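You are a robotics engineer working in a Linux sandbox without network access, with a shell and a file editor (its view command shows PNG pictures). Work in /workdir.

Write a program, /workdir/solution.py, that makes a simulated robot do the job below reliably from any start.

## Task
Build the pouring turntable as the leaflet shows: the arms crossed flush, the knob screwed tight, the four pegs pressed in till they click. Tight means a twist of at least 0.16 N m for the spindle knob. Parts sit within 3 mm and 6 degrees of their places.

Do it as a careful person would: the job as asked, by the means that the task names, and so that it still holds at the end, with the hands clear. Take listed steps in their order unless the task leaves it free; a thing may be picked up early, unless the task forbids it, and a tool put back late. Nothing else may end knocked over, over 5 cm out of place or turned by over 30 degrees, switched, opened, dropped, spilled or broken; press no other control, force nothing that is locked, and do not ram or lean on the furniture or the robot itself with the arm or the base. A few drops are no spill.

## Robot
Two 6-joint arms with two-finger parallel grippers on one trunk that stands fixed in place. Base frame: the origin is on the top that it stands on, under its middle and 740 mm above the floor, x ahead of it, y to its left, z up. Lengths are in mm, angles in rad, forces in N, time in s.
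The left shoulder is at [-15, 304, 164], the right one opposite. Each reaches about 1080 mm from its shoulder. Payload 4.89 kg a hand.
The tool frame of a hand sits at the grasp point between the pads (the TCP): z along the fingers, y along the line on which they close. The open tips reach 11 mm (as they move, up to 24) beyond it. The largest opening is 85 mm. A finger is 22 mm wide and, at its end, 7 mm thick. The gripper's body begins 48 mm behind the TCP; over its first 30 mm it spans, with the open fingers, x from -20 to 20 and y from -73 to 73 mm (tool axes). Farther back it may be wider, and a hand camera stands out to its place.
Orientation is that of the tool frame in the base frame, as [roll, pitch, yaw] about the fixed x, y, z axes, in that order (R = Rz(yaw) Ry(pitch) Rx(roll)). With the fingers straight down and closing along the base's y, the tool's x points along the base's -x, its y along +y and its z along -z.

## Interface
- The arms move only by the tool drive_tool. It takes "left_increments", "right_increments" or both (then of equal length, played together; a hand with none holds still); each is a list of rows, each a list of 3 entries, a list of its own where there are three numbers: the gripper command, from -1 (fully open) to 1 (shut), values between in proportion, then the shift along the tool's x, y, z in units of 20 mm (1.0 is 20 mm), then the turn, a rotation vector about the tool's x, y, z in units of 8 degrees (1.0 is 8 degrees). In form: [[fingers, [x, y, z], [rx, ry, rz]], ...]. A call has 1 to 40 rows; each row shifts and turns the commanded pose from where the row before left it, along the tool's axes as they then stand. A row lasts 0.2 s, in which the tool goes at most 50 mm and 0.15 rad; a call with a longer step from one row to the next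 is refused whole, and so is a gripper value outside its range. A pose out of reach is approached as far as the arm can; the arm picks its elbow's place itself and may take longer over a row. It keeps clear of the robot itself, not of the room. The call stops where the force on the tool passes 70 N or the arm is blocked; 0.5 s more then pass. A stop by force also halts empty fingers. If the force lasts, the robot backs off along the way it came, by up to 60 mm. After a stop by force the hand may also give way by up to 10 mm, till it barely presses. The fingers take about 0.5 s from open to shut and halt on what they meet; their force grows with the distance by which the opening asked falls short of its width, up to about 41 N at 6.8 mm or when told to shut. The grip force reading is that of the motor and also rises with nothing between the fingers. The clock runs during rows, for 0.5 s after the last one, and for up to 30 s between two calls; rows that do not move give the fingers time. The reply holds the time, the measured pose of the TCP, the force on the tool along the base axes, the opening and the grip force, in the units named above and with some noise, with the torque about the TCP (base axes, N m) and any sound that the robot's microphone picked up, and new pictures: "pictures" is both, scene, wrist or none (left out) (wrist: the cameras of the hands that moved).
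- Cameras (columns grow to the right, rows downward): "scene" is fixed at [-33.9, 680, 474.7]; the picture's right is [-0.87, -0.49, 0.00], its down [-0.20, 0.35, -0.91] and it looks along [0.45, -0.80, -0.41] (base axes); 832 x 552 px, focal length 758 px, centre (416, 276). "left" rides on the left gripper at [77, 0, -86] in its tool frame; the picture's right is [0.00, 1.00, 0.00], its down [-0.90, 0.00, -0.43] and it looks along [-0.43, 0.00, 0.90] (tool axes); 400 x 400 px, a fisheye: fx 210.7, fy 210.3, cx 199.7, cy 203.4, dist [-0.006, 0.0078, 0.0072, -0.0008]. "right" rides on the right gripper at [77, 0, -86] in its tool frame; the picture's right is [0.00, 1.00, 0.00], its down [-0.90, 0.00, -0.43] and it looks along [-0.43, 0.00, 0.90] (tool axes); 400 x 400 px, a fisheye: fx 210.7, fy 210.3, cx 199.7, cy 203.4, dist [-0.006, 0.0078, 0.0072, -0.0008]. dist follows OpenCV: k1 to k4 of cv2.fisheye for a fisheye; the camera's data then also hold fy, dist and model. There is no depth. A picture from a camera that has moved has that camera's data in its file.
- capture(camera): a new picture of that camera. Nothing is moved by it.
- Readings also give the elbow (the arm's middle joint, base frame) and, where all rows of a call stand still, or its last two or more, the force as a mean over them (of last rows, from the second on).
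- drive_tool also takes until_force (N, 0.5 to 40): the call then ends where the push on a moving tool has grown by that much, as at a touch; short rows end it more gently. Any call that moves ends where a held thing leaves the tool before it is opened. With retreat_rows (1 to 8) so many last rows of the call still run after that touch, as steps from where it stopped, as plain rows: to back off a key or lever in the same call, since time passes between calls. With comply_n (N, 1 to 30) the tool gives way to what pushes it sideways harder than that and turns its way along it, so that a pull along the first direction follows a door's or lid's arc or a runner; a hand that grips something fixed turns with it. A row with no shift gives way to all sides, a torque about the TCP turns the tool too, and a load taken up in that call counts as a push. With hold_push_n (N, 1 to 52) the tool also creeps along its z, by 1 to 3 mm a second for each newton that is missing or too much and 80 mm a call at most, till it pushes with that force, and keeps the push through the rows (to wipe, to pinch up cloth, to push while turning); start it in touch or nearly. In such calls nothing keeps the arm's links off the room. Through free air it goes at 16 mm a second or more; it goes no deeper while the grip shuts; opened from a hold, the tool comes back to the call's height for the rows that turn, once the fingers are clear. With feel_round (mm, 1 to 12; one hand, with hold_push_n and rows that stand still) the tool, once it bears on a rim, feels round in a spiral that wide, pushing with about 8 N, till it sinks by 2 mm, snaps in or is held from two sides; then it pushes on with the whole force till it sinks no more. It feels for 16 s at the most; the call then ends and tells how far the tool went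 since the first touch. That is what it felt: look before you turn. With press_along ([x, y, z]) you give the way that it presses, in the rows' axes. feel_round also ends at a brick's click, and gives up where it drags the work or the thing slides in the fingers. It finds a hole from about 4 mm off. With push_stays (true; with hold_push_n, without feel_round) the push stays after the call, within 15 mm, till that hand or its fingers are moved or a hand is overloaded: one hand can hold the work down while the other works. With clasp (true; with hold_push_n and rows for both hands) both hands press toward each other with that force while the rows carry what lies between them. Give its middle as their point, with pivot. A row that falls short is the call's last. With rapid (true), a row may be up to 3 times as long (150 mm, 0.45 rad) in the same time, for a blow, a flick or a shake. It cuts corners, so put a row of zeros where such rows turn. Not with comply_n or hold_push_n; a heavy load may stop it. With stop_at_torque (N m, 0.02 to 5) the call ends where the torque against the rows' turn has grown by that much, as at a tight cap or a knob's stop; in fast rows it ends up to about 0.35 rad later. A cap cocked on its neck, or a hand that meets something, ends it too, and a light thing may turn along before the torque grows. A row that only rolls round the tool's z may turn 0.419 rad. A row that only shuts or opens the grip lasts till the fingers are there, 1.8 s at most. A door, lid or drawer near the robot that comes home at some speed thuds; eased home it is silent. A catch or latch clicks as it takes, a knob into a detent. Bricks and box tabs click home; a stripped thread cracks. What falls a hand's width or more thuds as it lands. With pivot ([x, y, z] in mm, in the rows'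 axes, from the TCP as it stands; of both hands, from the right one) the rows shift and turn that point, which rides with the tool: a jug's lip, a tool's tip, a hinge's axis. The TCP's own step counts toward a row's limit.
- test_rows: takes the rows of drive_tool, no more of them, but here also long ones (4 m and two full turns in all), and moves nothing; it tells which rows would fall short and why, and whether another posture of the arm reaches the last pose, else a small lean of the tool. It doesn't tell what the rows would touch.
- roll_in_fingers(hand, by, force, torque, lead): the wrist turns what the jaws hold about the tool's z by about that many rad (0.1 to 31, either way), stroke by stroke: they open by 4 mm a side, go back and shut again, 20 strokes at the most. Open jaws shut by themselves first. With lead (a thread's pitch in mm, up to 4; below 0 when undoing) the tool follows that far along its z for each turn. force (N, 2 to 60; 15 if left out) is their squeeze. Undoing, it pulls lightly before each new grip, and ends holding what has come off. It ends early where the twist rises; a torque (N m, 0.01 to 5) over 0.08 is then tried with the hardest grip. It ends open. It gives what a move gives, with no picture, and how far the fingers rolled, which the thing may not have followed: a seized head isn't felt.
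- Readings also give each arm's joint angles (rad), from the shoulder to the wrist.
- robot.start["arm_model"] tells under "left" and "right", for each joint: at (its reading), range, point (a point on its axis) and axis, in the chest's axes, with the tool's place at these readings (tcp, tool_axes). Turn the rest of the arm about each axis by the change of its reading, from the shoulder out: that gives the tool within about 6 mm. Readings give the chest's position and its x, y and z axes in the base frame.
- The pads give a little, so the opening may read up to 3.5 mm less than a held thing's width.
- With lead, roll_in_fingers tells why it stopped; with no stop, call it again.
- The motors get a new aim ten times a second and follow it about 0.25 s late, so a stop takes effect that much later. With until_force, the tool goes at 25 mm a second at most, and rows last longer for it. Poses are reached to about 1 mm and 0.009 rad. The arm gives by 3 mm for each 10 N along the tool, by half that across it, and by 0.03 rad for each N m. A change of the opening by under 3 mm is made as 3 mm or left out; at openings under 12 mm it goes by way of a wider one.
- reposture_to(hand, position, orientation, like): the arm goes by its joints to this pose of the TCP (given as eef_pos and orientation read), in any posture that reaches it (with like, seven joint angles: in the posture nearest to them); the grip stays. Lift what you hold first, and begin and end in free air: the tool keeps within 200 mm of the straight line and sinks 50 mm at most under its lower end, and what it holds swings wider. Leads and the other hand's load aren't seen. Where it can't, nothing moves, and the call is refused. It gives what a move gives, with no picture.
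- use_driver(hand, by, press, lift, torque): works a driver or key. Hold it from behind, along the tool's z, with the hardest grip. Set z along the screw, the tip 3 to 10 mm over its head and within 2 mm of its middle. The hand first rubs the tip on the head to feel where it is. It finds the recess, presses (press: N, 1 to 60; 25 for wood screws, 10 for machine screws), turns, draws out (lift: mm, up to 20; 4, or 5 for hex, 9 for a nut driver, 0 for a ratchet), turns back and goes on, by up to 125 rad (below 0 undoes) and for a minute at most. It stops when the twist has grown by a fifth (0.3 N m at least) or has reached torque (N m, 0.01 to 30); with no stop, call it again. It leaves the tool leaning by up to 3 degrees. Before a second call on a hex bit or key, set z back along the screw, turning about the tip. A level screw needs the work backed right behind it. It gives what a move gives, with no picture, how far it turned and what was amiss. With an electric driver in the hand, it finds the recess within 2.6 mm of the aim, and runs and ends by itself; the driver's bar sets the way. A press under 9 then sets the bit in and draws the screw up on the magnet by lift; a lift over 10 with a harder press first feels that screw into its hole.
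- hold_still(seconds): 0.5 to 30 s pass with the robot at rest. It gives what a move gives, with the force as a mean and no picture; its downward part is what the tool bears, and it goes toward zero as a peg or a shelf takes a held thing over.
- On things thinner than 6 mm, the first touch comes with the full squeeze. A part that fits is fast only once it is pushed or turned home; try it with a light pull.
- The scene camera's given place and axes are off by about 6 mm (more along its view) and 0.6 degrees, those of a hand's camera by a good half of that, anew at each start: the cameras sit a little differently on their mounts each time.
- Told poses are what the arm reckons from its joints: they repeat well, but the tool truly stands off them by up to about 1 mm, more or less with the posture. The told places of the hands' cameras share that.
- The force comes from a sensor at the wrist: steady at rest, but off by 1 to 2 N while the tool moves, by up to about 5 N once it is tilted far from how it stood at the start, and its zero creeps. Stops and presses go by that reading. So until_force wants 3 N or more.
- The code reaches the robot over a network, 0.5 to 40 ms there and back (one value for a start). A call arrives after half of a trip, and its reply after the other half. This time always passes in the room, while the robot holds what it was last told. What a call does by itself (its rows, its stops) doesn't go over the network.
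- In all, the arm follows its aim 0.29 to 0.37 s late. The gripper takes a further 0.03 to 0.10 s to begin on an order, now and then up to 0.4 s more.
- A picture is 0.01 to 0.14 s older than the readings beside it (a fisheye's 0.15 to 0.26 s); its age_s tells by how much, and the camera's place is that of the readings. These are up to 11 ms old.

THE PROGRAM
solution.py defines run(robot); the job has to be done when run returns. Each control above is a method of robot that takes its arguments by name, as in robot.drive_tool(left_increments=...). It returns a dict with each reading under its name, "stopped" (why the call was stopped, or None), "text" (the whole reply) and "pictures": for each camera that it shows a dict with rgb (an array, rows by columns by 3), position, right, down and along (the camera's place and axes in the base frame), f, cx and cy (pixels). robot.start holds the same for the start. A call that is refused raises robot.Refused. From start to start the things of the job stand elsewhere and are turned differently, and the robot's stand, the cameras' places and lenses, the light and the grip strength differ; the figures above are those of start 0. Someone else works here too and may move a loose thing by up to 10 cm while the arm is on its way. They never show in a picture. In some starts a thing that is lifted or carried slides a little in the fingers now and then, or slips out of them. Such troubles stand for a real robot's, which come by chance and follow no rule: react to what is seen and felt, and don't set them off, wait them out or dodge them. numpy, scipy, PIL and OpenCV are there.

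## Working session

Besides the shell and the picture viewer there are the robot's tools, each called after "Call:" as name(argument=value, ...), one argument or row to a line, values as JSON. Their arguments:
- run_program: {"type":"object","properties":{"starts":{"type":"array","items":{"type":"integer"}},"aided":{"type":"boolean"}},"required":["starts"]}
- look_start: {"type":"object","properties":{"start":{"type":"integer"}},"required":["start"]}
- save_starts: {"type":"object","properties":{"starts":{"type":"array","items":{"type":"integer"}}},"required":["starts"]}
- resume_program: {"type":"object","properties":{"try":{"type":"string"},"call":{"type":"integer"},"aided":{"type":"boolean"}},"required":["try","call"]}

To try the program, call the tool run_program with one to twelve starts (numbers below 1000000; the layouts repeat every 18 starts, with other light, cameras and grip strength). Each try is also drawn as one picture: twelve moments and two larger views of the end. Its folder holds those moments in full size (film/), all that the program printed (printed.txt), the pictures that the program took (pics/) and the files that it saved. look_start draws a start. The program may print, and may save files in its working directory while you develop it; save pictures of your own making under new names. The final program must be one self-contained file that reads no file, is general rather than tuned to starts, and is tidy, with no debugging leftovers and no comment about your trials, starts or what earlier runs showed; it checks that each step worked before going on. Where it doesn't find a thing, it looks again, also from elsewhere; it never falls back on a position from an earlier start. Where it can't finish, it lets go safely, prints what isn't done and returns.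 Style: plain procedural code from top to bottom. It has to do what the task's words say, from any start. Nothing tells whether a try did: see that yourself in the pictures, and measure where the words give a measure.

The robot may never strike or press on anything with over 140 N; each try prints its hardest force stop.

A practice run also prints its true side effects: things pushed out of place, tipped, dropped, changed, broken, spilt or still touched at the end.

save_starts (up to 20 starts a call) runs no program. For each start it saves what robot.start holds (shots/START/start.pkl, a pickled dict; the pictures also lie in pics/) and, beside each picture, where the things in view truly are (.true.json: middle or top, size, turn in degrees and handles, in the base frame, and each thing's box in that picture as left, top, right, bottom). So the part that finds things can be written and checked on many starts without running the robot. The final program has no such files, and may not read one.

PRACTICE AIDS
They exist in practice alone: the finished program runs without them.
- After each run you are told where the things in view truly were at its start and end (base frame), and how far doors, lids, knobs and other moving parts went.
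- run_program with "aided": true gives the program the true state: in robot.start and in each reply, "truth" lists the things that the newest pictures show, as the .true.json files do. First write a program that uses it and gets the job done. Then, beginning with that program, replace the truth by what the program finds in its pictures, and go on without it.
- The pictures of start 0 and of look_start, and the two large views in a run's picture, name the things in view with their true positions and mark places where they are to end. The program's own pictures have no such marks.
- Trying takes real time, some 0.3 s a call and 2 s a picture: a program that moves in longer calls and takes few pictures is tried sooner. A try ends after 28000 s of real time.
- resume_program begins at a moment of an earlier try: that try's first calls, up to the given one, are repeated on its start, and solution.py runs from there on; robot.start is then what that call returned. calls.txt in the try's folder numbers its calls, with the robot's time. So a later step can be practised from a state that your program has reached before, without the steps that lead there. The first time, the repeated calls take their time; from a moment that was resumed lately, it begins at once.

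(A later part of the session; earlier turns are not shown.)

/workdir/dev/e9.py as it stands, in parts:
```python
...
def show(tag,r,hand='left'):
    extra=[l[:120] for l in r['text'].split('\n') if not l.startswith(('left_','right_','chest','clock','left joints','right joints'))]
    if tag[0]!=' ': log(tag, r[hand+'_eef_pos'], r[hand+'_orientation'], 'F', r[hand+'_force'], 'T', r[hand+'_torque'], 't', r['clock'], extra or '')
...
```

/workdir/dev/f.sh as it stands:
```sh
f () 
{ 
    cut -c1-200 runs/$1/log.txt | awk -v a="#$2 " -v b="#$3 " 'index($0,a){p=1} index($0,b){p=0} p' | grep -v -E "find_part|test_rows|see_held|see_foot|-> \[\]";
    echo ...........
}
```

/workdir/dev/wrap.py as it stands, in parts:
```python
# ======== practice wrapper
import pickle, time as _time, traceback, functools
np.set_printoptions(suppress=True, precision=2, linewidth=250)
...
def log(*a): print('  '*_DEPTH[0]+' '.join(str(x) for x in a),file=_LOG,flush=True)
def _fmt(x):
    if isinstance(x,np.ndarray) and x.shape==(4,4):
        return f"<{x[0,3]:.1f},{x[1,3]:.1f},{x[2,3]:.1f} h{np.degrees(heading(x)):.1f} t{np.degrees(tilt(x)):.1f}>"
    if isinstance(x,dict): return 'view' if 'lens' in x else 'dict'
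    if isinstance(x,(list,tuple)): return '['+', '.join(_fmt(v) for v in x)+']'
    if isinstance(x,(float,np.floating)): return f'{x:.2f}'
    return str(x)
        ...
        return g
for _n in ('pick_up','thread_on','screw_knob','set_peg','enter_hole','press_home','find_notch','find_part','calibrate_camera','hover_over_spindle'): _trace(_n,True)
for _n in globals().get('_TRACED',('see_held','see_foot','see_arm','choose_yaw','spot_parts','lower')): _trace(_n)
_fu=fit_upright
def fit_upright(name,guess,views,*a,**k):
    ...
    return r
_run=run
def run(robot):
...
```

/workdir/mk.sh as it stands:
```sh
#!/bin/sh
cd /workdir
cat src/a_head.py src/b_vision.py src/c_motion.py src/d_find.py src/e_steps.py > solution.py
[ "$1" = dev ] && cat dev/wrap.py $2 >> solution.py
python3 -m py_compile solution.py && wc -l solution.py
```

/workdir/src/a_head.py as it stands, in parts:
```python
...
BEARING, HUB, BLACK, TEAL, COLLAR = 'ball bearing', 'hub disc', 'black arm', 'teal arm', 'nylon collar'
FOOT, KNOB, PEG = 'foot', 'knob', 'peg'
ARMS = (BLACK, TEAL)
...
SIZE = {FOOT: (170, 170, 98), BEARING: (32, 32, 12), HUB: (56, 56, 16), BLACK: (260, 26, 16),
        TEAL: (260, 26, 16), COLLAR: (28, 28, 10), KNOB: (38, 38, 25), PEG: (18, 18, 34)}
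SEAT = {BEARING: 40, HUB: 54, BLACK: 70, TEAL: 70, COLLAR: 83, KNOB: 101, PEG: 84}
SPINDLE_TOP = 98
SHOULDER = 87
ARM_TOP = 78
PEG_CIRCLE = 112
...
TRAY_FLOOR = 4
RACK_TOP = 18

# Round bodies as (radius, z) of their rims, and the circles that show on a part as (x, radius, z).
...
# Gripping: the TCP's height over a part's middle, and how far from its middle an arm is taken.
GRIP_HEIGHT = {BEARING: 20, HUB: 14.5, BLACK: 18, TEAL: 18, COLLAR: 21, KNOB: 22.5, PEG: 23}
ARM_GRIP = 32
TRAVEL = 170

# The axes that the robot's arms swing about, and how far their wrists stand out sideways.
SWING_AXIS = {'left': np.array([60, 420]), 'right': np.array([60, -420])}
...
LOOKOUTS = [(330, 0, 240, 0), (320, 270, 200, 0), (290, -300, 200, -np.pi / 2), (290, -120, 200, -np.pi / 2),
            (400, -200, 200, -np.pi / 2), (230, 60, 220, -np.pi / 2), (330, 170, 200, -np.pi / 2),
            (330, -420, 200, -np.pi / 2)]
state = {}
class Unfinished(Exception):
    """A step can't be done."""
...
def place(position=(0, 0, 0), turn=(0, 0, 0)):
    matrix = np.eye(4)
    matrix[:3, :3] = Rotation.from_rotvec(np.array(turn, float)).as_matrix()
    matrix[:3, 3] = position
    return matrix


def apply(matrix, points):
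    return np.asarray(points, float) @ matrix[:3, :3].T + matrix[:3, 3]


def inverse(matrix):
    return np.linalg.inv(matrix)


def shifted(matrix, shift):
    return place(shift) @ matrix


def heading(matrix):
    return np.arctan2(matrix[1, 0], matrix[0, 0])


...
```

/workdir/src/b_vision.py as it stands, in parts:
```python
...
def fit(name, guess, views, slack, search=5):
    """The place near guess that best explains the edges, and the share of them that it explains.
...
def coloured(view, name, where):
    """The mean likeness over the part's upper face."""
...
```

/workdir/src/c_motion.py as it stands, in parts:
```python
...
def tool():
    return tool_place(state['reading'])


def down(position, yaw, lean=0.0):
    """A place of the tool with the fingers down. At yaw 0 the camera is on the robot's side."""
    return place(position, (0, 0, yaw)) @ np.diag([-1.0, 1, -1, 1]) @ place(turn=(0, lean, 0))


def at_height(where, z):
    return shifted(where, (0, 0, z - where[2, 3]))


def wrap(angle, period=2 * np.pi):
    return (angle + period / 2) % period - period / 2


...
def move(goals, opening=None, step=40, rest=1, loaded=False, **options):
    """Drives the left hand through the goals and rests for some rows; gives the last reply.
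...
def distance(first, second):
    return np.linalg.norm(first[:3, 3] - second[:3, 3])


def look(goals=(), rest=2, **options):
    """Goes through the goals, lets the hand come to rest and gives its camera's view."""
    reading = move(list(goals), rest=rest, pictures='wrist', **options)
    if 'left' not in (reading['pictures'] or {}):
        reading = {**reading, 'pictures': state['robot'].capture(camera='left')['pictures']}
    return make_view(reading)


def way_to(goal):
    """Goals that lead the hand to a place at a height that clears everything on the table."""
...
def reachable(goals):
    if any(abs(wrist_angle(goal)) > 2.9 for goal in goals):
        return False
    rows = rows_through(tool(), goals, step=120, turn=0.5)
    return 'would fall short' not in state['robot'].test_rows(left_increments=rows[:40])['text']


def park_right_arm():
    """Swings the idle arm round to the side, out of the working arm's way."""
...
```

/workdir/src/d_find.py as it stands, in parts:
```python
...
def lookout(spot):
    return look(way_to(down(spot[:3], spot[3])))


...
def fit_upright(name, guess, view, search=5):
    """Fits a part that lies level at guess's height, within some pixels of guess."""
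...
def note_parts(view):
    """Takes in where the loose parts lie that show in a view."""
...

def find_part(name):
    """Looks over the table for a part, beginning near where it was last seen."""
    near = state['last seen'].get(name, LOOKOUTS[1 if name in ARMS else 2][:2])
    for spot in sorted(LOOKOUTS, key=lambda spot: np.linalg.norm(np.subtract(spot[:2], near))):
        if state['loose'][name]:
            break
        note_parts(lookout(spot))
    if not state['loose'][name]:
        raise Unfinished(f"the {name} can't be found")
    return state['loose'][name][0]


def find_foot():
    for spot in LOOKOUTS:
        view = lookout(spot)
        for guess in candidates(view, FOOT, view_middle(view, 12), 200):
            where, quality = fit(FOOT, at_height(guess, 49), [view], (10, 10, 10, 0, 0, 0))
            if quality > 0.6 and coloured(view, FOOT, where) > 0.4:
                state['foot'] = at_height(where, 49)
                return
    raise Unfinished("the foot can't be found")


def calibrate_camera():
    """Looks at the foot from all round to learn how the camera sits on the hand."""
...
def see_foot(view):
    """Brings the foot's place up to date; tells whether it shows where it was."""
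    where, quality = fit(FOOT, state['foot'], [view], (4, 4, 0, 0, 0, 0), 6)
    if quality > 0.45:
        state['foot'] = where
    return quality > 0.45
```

```bash
cd /workdir && . dev/f.sh; f 014_start24 36 68 | cut -c1-170; python3 dev/ev.py 014 | grep -v slide
```

```text
  #36 drive [12] t90 [284.3, 12.2, 147.7] y-89.6 F[0.3, 0.1, -1.0] gap29.6
  >> hover_over_spindle [ball bearing, <2.4,-0.0,20.2 h-180.0 t179.7>, -1.57]
    #37 drive [3, 'wrist'] t91 [284.9, 10.5, 149.4] y-90.1 F[0.5, 0.0, -1.2] gap29.6
         truth ball bearing [285.0, 12.0, 126.0] yaw 113.0 tilt 0 in tool [ 1.5  0.3 23.4]
         fit ball bearing [<284.7,12.9,129.2 h-90.1 t0.1>, 0.90]
    #38 drive [3, 'wrist'] t92 [283.4, 11.0, 128.0] y-90.1 F[0.1, 0.2, 0.1] gap29.6
         truth ball bearing [283.0, 12.0, 105.0] yaw 113.0 tilt 0 in tool [ 1.  -0.3 23. ]
         fit ball bearing [<283.3,13.4,107.8 h-90.1 t0.1>, 0.92]
  << hover_over_spindle  -> [<2.3,0.0,20.2 h180.0 t179.7>, -1.57]
  #39 drive [2] t93 [284.9, 10.2, 126.4] y-90.1 F[0.2, 0.0, -0.1] gap29.6
    #40 drive [29, 4] t95 [285.1, 10.6, 117.3] y-90.1 F[0.2, 0.7, -0.1] gap29.6 stopped in row 6 
  == lower [<2.3,0.0,20.2 h180.0 t179.7>, 36, 4] -> 97.10
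    #41 drive [25, 7] t96 [284.9, 10.5, 116.7] y-90.1 F[0.3, 0.5, -0.1] gap29.6 stopped in row 3 
  == lower [<2.3,0.0,20.2 h180.0 t179.7>, 36, 7] -> 96.50
  #42 drive [3, 6, 3] t104 [284.4, 11.6, 62.5] y-89.6 F[1.3, -0.2, 0.5] gap29.6 the left tool went since the first touch: [-0.8, 1.2, -54.1] stopped in row 3 (left hand):
    #43 drive [3, 4] t106 [284.4, 11.6, 62.5] y-89.6 F[1.1, -0.1, 0.3] gap29.6 stopped in row 2 
  == lower [<2.3,0.0,20.2 h180.0 t179.7>, 36, 4] -> 42.31
  #44 drive [3] t107 [284.4, 11.6, 62.5] y-89.6 F[0.7, 0.1, -0.1] gap48.1
  #45 drive [5] t108 [284.1, 11.9, 150.7] y-89.6 F[0.7, 0.0, -0.1] gap48.1
<< thread_on  -> True
>> pick_up [hub disc]
  == choose_yaw [hub disc, <258.2,-337.5,12.0 h0.0 t0.0>, []] -> -2.09
  #47 drive [15, 'wrist'] t112 [258.0, -337.1, 70.6] y-120.1 F[0.9, 0.4, 0.2] gap79.9
     fit hub disc [<258.2,-337.5,12.0 h0.0 t0.0>, 0.00]
    #48 drive [9, 'wrist'] t115 [290.4, -300.1, 200.0] y-89.9 F[-0.2, -0.3, 0.0] gap79.9
    == spot_parts [view, hub disc, 4] -> [<270.7,-281.1,12.0 h0.0 t0.0>]
    == spot_parts [view, nylon collar, 4] -> [<304.0,-223.8,9.0 h0.0 t0.0>]
    == spot_parts [view, knob, 4] -> [<335.9,-318.5,16.5 h11.2 t0.0>]
    == spot_parts [view, peg, 7] -> [<395.3,-284.9,24.0 h0.0 t0.0>, <406.6,-333.9,24.0 h0.0 t0.0>, <384.1,-236.0,24.0 h0.0 t0.0>, <372.9,-187.2,24.0 h0.0 t0.0>]
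  == choose_yaw [hub disc, <270.7,-281.1,12.0 h0.0 t0.0>, []] -> -1.31
  #50 drive [7, 'wrist'] t118 [270.6, -281.4, 71.3] y-75.2 F[0.2, -0.1, 0.3] gap79.9
       truth hub disc [271.0, -281.0, 12.0] yaw 103.0 tilt 0 in tool [ 0.3  0.5 59.3]
     fit hub disc [<271.3,-281.7,12.0 h0.0 t0.0>, 0.96]
  #51 drive [1] t119 [270.7, -281.6, 62.0] y-74.7 F[0.4, 0.2, -0.1] gap79.9
  #52 drive [4, 8] t121 [271.1, -282.1, 26.2] y-75.2 F[-0.1, -0.5, 0.0] gap79.9
  #53 drive [2, 'wrist'] t122 [271.1, -282.0, 26.3] y-75.2 F[0.0, -0.8, 0.1] gap79.9
       truth hub disc [271.0, -281.0, 12.0] yaw 103.0 tilt 0 in tool [ 1.   0.2 14.3]
     fit hub disc [<271.5,-281.8,12.0 h0.0 t0.0>, 1.00]
  #54 drive [4, 'wrist'] t124 [271.1, -282.1, 26.7] y-75.2 F[0.1, -0.2, 2.2] gap55.9
       truth hub disc [271.0, -281.0, 12.0] yaw 103.0 tilt 0 in tool [ 1.1  0.2 14.7]
     fit hub disc [<271.1,-282.0,12.0 h0.0 t0.0>, 0.98]
  #55 drive [3] t125 [271.7, -282.4, 46.3] y-75.2 F[0.2, -0.1, -0.6] gap55.9
<< pick_up  -> <0.1,0.1,14.7 h180.0 t179.9>
>> thread_on [hub disc, <0.1,0.1,14.7 h180.0 t179.9>, -1.57]
  >> hover_over_spindle [hub disc, <0.1,0.1,14.7 h180.0 t179.9>, -1.57]
    #56 drive [15, 'wrist'] t129 [284.0, 13.5, 145.5] y-90.2 F[0.2, 0.1, -0.6] gap55.9
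         truth hub disc [284.0, 14.0, 131.0] yaw 88.0 tilt 0 in tool [ 0.5  0.1 14.5]
         fit hub disc [<284.0,13.8,130.8 h-90.2 t0.3>, 0.90]
    #57 drive [3, 'wrist'] t130 [284.0, 12.7, 125.1] y-89.8 F[0.8, 0.3, -0.3] gap55.9
         truth hub disc [284.0, 14.0, 110.0] yaw 89.0 tilt 0 in tool [ 1.3 -0.  15.1]
         fit hub disc [<284.1,13.0,110.4 h-89.8 t0.1>, 0.97]
  << hover_over_spindle  -> [<0.3,0.1,14.7 h180.0 t179.9>, -1.57]
  #58 drive [2] t131 [284.2, 12.7, 122.8] y-89.8 F[0.2, 0.2, -0.4] gap55.9
    #59 drive [24, 4] t134 [284.2, 12.7, 95.4] y-89.8 F[0.6, -1.0, -1.2] gap55.9 stopped in row 13 (left hand): the force on the tool changed by as much as was asked; the
  == lower [<0.3,0.1,14.7 h180.0 t179.9>, 50, 4] -> 80.70
  #60 drive [7] t136 [284.2, 13.5, 144.1] y-89.8 F[0.3, -0.1, -1.2] gap55.9
  >> hover_over_spindle [hub disc, <0.3,0.1,14.7 h180.0 t179.9>, -1.57]
    #61 drive [3, 'wrist'] t138 [284.4, 13.3, 145.1] y-90.3 F[0.3, 0.3, -1.0] gap55.9
         truth hub disc [284.0, 14.0, 130.0] yaw 88.0 tilt 0 in tool [ 0.7 -0.4 15.1]
         fit hub disc [<284.5,13.6,130.4 h-90.3 t0.1>, 0.91]
    #62 drive [3, 'wrist'] t139 [284.1, 12.6, 125.4] y-89.8 F[0.3, -0.4, -0.7] gap55.9
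         truth hub disc [284.0, 13.0, 111.0] yaw 89.0 tilt 1 in tool [ 0.5  0.  14.4]
         fit hub disc [<284.1,12.7,110.7 h-89.8 t0.4>, 0.96]
  << hover_over_spindle  -> [<0.2,0.1,14.7 h180.0 t179.9>, -1.57]
  #63 drive [2] t140 [284.2, 12.4, 122.1] y-89.8 F[0.0, -0.4, -0.5] gap55.9
    #64 drive [23, 4] t145 [284.1, 12.6, 68.8] y-89.8 F[0.4, -0.3, 1.2] gap55.9 stopped in row 23 (left hand): the force on the tool changed by as much as was asked; the 
  == lower [<0.2,0.1,14.7 h180.0 t179.9>, 50, 4] -> 54.10
  #65 drive [3] t147 [284.1, 12.6, 68.7] y-89.8 F[0.3, 0.1, 0.3] gap72.2
  #66 drive [5] t148 [284.0, 12.6, 150.6] y-89.8 F[0.1, -0.3, -1.0] gap72.2
<< thread_on  -> True
>> pick_up [black arm]
    #67 drive [15, 'wrist'] t152 [320.5, 270.2, 199.7] y-0.1 F[0.2, -0.2, -0.3] gap72.2
    == spot_parts [view, black arm, 4] -> [<259.8,273.6,12.0 h2.4 t0.0>]
    == spot_parts [view, teal arm, 4] -> [<276.7,204.4,12.0 h2.4 t0.0>]
...........
===== 014_start19
28 moved hub disc [ 248. -273.   12.] -> [ 245. -218.   12.] since 22 doing hub disc
29 moved hub disc [ 245. -218.   12.] -> [ 245. -187.   12.] since 28 doing hub disc
===== 014_start20
===== 014_start21
48 stopped in row 3 (left hand): the held thing left the tool; the commanded pose is now the measured o
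98 moved nylon collar [ 293. -223.    9.] -> [ 226. -217.    9.] since 87 doing nylon collar
===== 014_start23
===== 014_start24
47 moved hub disc [ 259. -337.   12.] -> [ 271. -281.   12.] since 38 doing hub disc
===== 014_start25
===== 014_start26
===== 014_start27
28 moved hub disc [ 216. -297.   12.] -> [ 211. -234.   12.] since 22 doing hub disc
===== 014_start29
4 moved foot [285. -21.  49.] -> [240. -64.  49.] since 3 doing ball bearing
===== 014_start30
4 moved foot [295. -68.  49.] -> [355.  -9.  49.] since 3 doing ball bearing
===== 014_start31
4 moved foot [316. -13.  49.] -> [396. -13.  49.] since 3 doing ball bearing
===== 014_start32
43 moved black arm [317. 332.  12.] -> [318. 303.  12.] since 41 doing black arm
```

```bash
cd /workdir && cp src/e_steps.py /tmp/e_steps_old.py && cat > src/e_steps.py <<'E'


# ---------------------------------------------------------------- picking up

def grip_at(name, where, yaw):
    """The tool's place for taking an upright part; an arm's middle comes to lie under the camera."""
    back = ARM_GRIP if name in ARMS else 0
    return down(where[:3, 3], yaw) @ place((-back, 0, -GRIP_HEIGHT[name]))


def finger_room(name, where, yaw):
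    """How far the open fingers would stay from the other loose parts."""
    fingers = apply(grip_at(name, where, yaw), [(0, side * (SIZE[name][1] / 2 + 13), 0) for side in (-1, 1)])
    room = 25.0
    for other, places in state['loose'].items():
        for there in places:
            if distance(there, where) > 10:
                local = np.abs(apply(inverse(there), fingers)[:, :2])
                local[:, 0] = np.maximum(local[:, 0] - (SIZE[other][0] - SIZE[other][1]) / 2, 0)
                room = min(room, np.linalg.norm(local, axis=1).min() - SIZE[other][1] / 2 - 13)
    return room


def choose_yaw(name, where, avoid):
    """A heading of the hand that reaches the part and leaves the fingers room."""
    if name in ARMS:
        yaws = [wrap(heading(where), np.pi), wrap(heading(where), np.pi) - np.pi]
    else:
        yaws = sorted(np.radians(np.arange(-255, 105, 15)),
                      key=lambda yaw: 6 * abs(yaw + np.pi / 2) - min(finger_room(name, where, yaw), 15))
    yaws = sorted(yaws, key=lambda yaw: sum(abs(wrap(yaw - bad, np.pi)) < 0.5 for bad in avoid))
    for yaw in yaws:
        grip = grip_at(name, where, yaw)
        if reachable(way_to(shifted(grip, (0, 0, 45))) + [grip]):
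            return yaw
    raise Unfinished(f'the {name} lies out of reach')


def gripping(name):
    return state['opening'] == 0 and abs(state['reading']['left_finger_gap'] - SIZE[name][1] + 1) < 4.5


def in_tool(name, view, where):
    """A part's place in the tool's frame, with its x turned as near to the hand's heading as its shape allows."""
    held = inverse(view['tool']) @ where
    turn = heading(down((0, 0, 0), 0) @ held)
    return held @ place(turn=(0, 0, (wrap(turn, np.pi) if name in ARMS else 0) - turn))


def let_go(name):
    move([], opening=SIZE[name][1] + 14, rest=3)
    move([at_height(tool(), 150)], step=20, rest=0)


def reach_round(name, where, blocked):
    """Brings the open fingers down round a part; gives its place if they are ready to close on it."""
    yaw = choose_yaw(name, where, blocked)
    above = look(way_to(shifted(grip_at(name, where, yaw), (0, 0, 45))), opening=SIZE[name][1] + (7 if blocked else 14))
    where, quality = fit_upright(name, where, above, 10)
    if quality < 0.55 or coloured(above, name, where) < 0.15:
        return None
    if name in ARMS:
        yaw += wrap(heading(where) - yaw, np.pi)
    grip = grip_at(name, where, yaw)
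    move([shifted(grip, (0, 0, 35))], rest=0)
    if move([grip], step=10, rest=0, until_force=8)['stopped']:
        blocked.append(yaw)
        move([shifted(tool(), (0, 0, 3))])
    near = look()
    where, quality = fit_upright(name, where, near, 3)
    raised = fit(name, where, [above, near], (3, 3, 3, 0, 0, 0), 0)[0]
    if abs(raised[2, 3] - where[2, 3]) > 2.5:
        where, quality = fit_upright(name, raised, near, 3)
    off = tool()[:3, 3] - grip_at(name, where, yaw)[:3, 3]
    if quality > 0.45 and np.linalg.norm(off[:2]) < 3 and off[2] < (2.5 if len(blocked) < 3 else 9):
        return where
    if quality > 0.45:
        state['loose'][name].insert(0, where)
    move([shifted(tool(), (0, 0, 45))])
    return None


def pick_up(name):
    """Takes a part and lifts it a little; gives its place in the tool's frame."""
    blocked = []
    for _ in range(10):
        where = reach_round(name, find_part(name), blocked)
        if where is None:
            continue
        view = look(opening=0, rest=4)
        state['taken at'] = tool()
        held = in_tool(name, view, fit_upright(name, where, view, 4)[0])
        if gripping(name):
            move([shifted(tool(), (0, 0, 20))], step=8, rest=0)
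        if gripping(name):
            return held
        let_go(name)
    raise Unfinished(f"the {name} can't be picked up")


def see_held(name, view, held):
    """The part's place in the tool's frame, and whether it shows well. An arm that slides also dips."""
    before = view['tool'] @ held
    guesses = [shifted(before, (0, 0, -slide)) @ place(turn=(0, np.radians(dip) * (name in ARMS), 0))
               for slide, dip in ((0, 0), (2, -2), (4, -4), (6, -6), (-1.5, 3), (-3, 6))]
    where, quality = best_fit(name, guesses, view, (0.4, 0.4, 1.2, 0.003, 0.015, 0.01), 0)
    if quality < 0.6 or abs(where[2, 3] - before[2, 3]) < 1.3:
        where, quality = best_fit(name, [before], view, (1, 1, 0, 0, 0, 0.02), 0)
    return (in_tool(name, view, where) if quality > 0.5 else held), gripping(name) and quality > 0.5


def put_back(name):
    """Sets a held part down again where it was taken from; one that is stuck stays where it is."""
    if gripping(name) and not move([at_height(tool(), TRAVEL)], step=5, rest=0, until_force=15)['stopped']:
        move(way_to(shifted(state['taken at'], (0, 0, 30))))
        move([state['taken at']], step=5, rest=0, until_force=4)
    let_go(name)


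# ---------------------------------------------------------------- the spindle

def on_spindle(z, yaw):
    return place((*state['foot'][:2, 3], z), (0, 0, yaw))


def carrying(held, where):
    """The tool's place that brings a held part to where."""
    return where @ inverse(held)


def see_arm(name, view, yaw):
    """An arm's place on the spindle, looked for about a heading and then all round; None if it doesn't show."""
    for span in (12, 90):
        guesses = [on_spindle(SEAT[name], yaw + turn) for turn in np.radians(np.arange(-span, span + 1, 3))]
        where, quality = best_fit(name, guesses, view, (0.4, 0.4, 0.5, 0.005, 0.015, 0.06), 0)
        if quality > 0.5:
            return where
    return None


def hover_over_spindle(name, held, yaw):
    """Holds a part just over the spindle; gives its place in the tool's frame, or None if the grip is lost."""
    top = SPINDLE_TOP + SIZE[name][2] / 2
    for _ in range(3):
        view = look(way_to(carrying(held, on_spindle(top + 25, yaw))))
        held, well_held = see_held(name, view, held)
        if not well_held:
            return None
        if not see_foot(view):
            find_foot()
            continue
        black = see_arm(BLACK, view, state['cross']) if name == TEAL else None
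        if black is not None:
            state['cross'] = heading(black)
            yaw += wrap(state['cross'] + np.pi / 2 - yaw, np.pi)
        held, well_held = see_held(name, look([carrying(held, on_spindle(top + 6, yaw))]), held)
        move([carrying(held, on_spindle(top + 2, yaw))])
        return held if well_held else None
    raise Unfinished("the foot doesn't stay in sight")


def over_seat(name, held):
    return (tool() @ held)[2, 3] - SEAT[name]


def lower(name, held, force):
    """Lowers a held part toward its seat till it touches."""
    move([shifted(tool(), (0, 0, -4 - over_seat(name, held)))], step=2.5, rest=0, until_force=force)


def find_notch(held):
    """Turns the teal arm a little each way till it drops into the black one."""
    start = tool() @ held
    for turn in np.radians([0.8, -0.8, 1.6, -1.6, 2.4, -2.4]):
        move([carrying(held, shifted(start, (0, 0, 3)) @ place(turn=(0, 0, turn)))], step=3)
        lower(TEAL, held, 4)
        if over_seat(TEAL, held) < 5:
            break


def slide_down(name, held):
    """Works a part down the spindle as far as it goes; gives its place in the tool's frame."""
    for attempt, force in enumerate((4, 7, 4, 7)):
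        if name == TEAL and 5 < over_seat(name, held) < 11:
            find_notch(held)
        elif attempt == 2:
            move([], rest=3, hold_push_n=6, feel_round=3)
        lower(name, held, force)
        held = see_held(name, look(), held)[0]
        if over_seat(name, held) < 2 or not gripping(name):
            break
    return held


def thread_on(name, held, yaw):
    """Slides a held ring or arm down to its seat and lets go; puts it back if it won't go."""
    for _ in range(3):
        held = hover_over_spindle(name, held, yaw)
        if held is None:
            break
        held = slide_down(name, held)
        if over_seat(name, held) < 2 or not gripping(name):
            let_go(name)
            return
        move([shifted(tool(), (0, 0, SPINDLE_TOP + 25 - SEAT[name] - over_seat(name, held)))], step=8)
    put_back(name)


def screw_knob(held):
    """Sets the held knob on the thread and screws it on; tells whether it got tight."""
    held = hover_over_spindle(KNOB, held, -np.pi / 4)
    if held is None:
        put_back(KNOB)
        return False
    lower(KNOB, held, 4)
    for _ in range(6):
        state['reading'] = state['robot'].roll_in_fingers(hand='left', by=12, lead=THREAD_PITCH, torque=KNOB_TORQUE)
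        tight = 'rose to the torque' in state['reading']['text']
        if tight:
            break
    let_go(KNOB)
    return tight


def check_seat(name, seat, view):
    """Tells whether a part shows at its seat; one that shows higher up is noted as loose."""
    slack = (0.5, 0.5, 2, 0, 0, 0.06 * (name in ARMS))
    for rises in ([0], np.arange(3, 112 - seat[2, 3], 3)):
        where, quality = best_fit(name, [shifted(seat, (0, 0, rise)) for rise in rises], view, slack, 0)
        if quality > 0.55 and coloured(view, name, where) > 0.15:
            if where[2, 3] < seat[2, 3] + 2.5:
                return True
            state['loose'][name].insert(0, where)
            break
    return False


def look_at_spindle(yaw):
    view = look(way_to(down(on_spindle(150, 0)[:3, 3], yaw)))
    see_foot(view)
    return view


def fit_ring(name):
    thread_on(name, pick_up(name), -np.pi / 2)
    return check_seat(name, on_spindle(SEAT[name], 0), look_at_spindle(-np.pi / 2))


def fit_arm(name):
    yaw = state['cross'] + np.pi / 2 * (name == TEAL)
    thread_on(name, pick_up(name), yaw)
    view = look_at_spindle(yaw)
    arm = see_arm(name, view, yaw)
    if arm is not None:
        state['cross'] += wrap(heading(arm) - yaw, np.pi)
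    return check_seat(name, on_spindle(SEAT[name], yaw if arm is None else heading(arm)), view)


def fit_knob():
    tight = screw_knob(pick_up(KNOB))
    seated = check_seat(KNOB, on_spindle(SEAT[KNOB], 0), look_at_spindle(-np.pi / 4))
    if tight != seated:
        raise Unfinished("the knob doesn't screw down tight")
    return seated


# ---------------------------------------------------------------- the pegs

def hole_place(arm, yaw):
    """The top of the arm's end hole toward a heading, with x pointing outward."""
    flip = np.pi * (abs(wrap(heading(arm) - yaw)) > np.pi / 2)
    top = arm @ place(turn=(0, 0, flip)) @ place((PEG_CIRCLE, 0, SIZE[BLACK][2] / 2))
    return place((*top[:2, 3], ARM_TOP), (0, 0, heading(top)))


def peg_over(hole, held, out, z, lean):
    """The tool's place with the peg's tip out and z from the hole, its top leaning outward."""
    peg = hole @ place((out, 0, z), (0, np.radians(lean), 0)) @ place((0, 0, SIZE[PEG][2] / 2))
    return carrying(held, peg)


def choose_twist(hole, held):
    """A turn of the hand about the peg with which the arm reaches the hole."""
    for angle in np.radians([0, 25, -25, 50, -50]):
        twist = place(turn=(0, 0, angle))
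        goals = [peg_over(hole, held @ twist, 0, z, lean) for z, lean in ((24, 0), (-7, PEG_LEAN), (-20, 3))]
        if reachable(way_to(goals[0]) + goals[1:]):
            return twist
    raise Unfinished("a peg's hole is out of reach")


def tip_depth(held):
    return ARM_TOP - apply(tool() @ held, (0, 0, -SIZE[PEG][2] / 2))[2]


def force_in(frame):
    return frame[:3, :3].T @ state['reading']['left_force']


def enter_hole(hole, held):
    """Dips the leaning stem's edge into the hole, slides it to the wall and rights it."""
    move([peg_over(hole, held, 2.5, 6, PEG_LEAN)], step=8, rest=2)
    zero = force_in(hole)
    move([peg_over(hole, held, 2.5, -5, PEG_LEAN)], step=3, rest=0)
    for out in np.arange(1.2, -2.5, -0.7):
        move([peg_over(hole, held, out, -6.5, PEG_LEAN)], loaded=True, rest=2)
        if force_in(hole)[0] - zero[0] > 3.5:
            break
    move([peg_over(hole, held, out + 0.6 * share, -6.5 - 2.5 * share, PEG_LEAN + (3 - PEG_LEAN) * share)
          for share in np.linspace(0, 1, 8)[1:]], loaded=True)
    move([peg_over(hole, held, out + 1, -18, 3)], step=2, loaded=True, rest=0, until_force=4)
    move([], rest=2)
    return tip_depth(held) - 0.45 * (force_in(hole)[2] - zero[2]) > 8.5


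def press_home():
    """Presses the peg down step by step; tells whether it clicked."""
    for _ in range(12):
        reading = move([shifted(state['aim'], (0, 0, -2))], loaded=True, rest=2)
        if 'snap' in reading['text']:
            return True
        if reading['left_force'][2] > 24:
            break
    return False


def find_hole(quarter, view=None):
    """The hole at a quarter of the cross, brought up to date by a view if its arm shows there."""
    name, yaw = ARMS[quarter % 2], state['cross'] + quarter * np.pi / 2
    arm = None if view is None else see_arm(name, view, yaw)
    if arm is not None:
        state['cross'] += wrap(heading(arm) - yaw, np.pi)
    return hole_place(on_spindle(SEAT[name], yaw) if arm is None else arm, yaw)


def set_peg(held, quarter):
    """Presses the held peg into the hole at a quarter of the cross; tells whether it clicked."""
    for _ in range(8):
        expected = find_hole(quarter)
        twist = choose_twist(expected, held)
        view = look(way_to(peg_over(expected, held @ twist, 0, 24, 0)))
        held, well_held = see_held(PEG, view, held)
        if not well_held:
            break
        see_foot(view)
        hole = find_hole(quarter, view)
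        if distance(hole, expected) > 15:
            continue
        if enter_hole(hole, held @ twist) and press_home():
            move([shifted(state['aim'], (0, 0, 16))], step=3, loaded=True)
            let_go(PEG)
            return True
        move([shifted(state['aim'], (0, 0, 30))], step=5, loaded=True, rest=0)
    put_back(PEG)
    return False


def fit_peg(quarter):
    clicked = set_peg(pick_up(PEG), quarter)
    view = look()
    seat = at_height(find_hole(quarter, view), SEAT[PEG])
    return check_seat(PEG, seat, view) and clicked


# ---------------------------------------------------------------- the job

def fit_part(name):
    """One go at the next part; tells whether it then sits in its place."""
    if name == PEG:
        return fit_peg(len(state['to do']) - 2)
    if name == KNOB:
        return fit_knob()
    return fit_arm(name) if name in ARMS else fit_ring(name)


def build():
    move(way_to(down(LOOKOUTS[0][:3], 0)))
    park_right_arm()
    calibrate_camera()
    while state['to do']:
        name = state['to do'][0]
        if not any(fit_part(name) for _ in range(4)):
            raise Unfinished(f"the {name} doesn't go into its place")
        state['to do'].pop(0)


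def run(robot):
    order = [BEARING, HUB, BLACK, TEAL, COLLAR, KNOB, PEG, PEG, PEG, PEG]
    state.update({'robot': robot, 'reading': robot.start, 'opening': 85, 'white': None, 'cross': -np.pi / 4,
                  'to do': order, 'loose': {name: [] for name in order}, 'last seen': {}})
    try:
        build()
    except (Unfinished, robot.Refused) as trouble:
        print(f"Not finished: {trouble}. Still to fit: {', '.join(state['to do'])}.")
        if gripping(state['to do'][0]):
            put_back(state['to do'][0])
    move(way_to(down(LOOKOUTS[0][:3], 0)))
E
python3 - <<'E'
p='src/d_find.py'; s=open(p).read()
old=s[s.index("def find_part"):s.index("def find_foot")]
new='''def find_part(name):
    """Takes a part's place from the notes, or else looks for it, beginning near where it was last seen."""
    near = state['last seen'].get(name, LOOKOUTS[1 if name in ARMS else 2][:2])
    for spot in sorted(LOOKOUTS, key=lambda spot: np.linalg.norm(np.subtract(spot[:2], near))):
        if state['loose'][name]:
            break
        note_parts(lookout(spot))
    if not state['loose'][name]:
        raise Unfinished(f"the {name} can't be found")
    where = state['loose'][name].pop(0)
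    state['last seen'][name] = where[:2, 3]
    return where


'''
s=s.replace(old,new); open(p,'w').write(s)
p='src/a_head.py'; s=open(p).read()
s=s.replace("SHOULDER = 87\n","").replace("RACK_TOP = 18\n","THREAD_PITCH = 1.25\nKNOB_TORQUE = 0.22\n")
s=s.replace("BEARING: 20, HUB: 14.5, BLACK: 18, TEAL: 18, COLLAR: 21,","BEARING: 19.5, HUB: 14.5, BLACK: 18, TEAL: 18, COLLAR: 20.5,")
s=s.replace("TRAVEL = 170\n","TRAVEL = 170\nPEG_LEAN = -14\n")
open(p,'w').write(s)
p='dev/wrap.py'; s=open(p).read()
s=s.replace("('pick_up','thread_on','screw_knob','set_peg','enter_hole','press_home','find_notch','find_part','calibrate_camera','hover_over_spindle')","('fit_part','pick_up','reach_round','put_back','thread_on','screw_knob','set_peg','enter_hole','press_home','find_notch','calibrate_camera','hover_over_spindle')")
s=s.replace("('see_held','see_foot','see_arm','choose_yaw','spot_parts','lower')","('see_held','see_foot','see_arm','choose_yaw','spot_parts','check_seat','choose_twist','find_part')")
a=s.index("_fu=fit_upright"); b=s.index("_run=run")
s=s[:a]+'''_bf=best_fit
def best_fit(name,guesses,view,slack,search):
    r=_bf(name,guesses,view,slack,search)
    if sys._getframe(2).f_code.co_name!='spot_parts': log('   fit',sys._getframe(1).f_code.co_name,name,_fmt(r),'col %.2f'%coloured(view,name,r[0]))
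    return r
'''+s[b:]
s=s.replace("import pickle,","import sys, pickle,")
s=s.replace("<70:","<(130 if n!=PEG else 70):")
open(p,'w').write(s)
E
./mk.sh dev; grep -n "left_finger_gap\|opening" src/c_motion.py | head
```

```text
1057 solution.py
31:def grip_command(opening):
32:    return float(np.clip(1 - 2 * opening / 85, -1, 1))
51:            rows.append([grip_command(state['opening']), (change[:3, 3] / 20).tolist(), (rotation / 8).tolist()])
56:def move(goals, opening=None, step=40, rest=1, loaded=False, **options):
61:    if opening is not None:
62:        state['opening'] = opening
64:    rows = rows_through(start, goals, step) + [[grip_command(state['opening']), [0, 0, 0], [0, 0, 0]]] * rest
```

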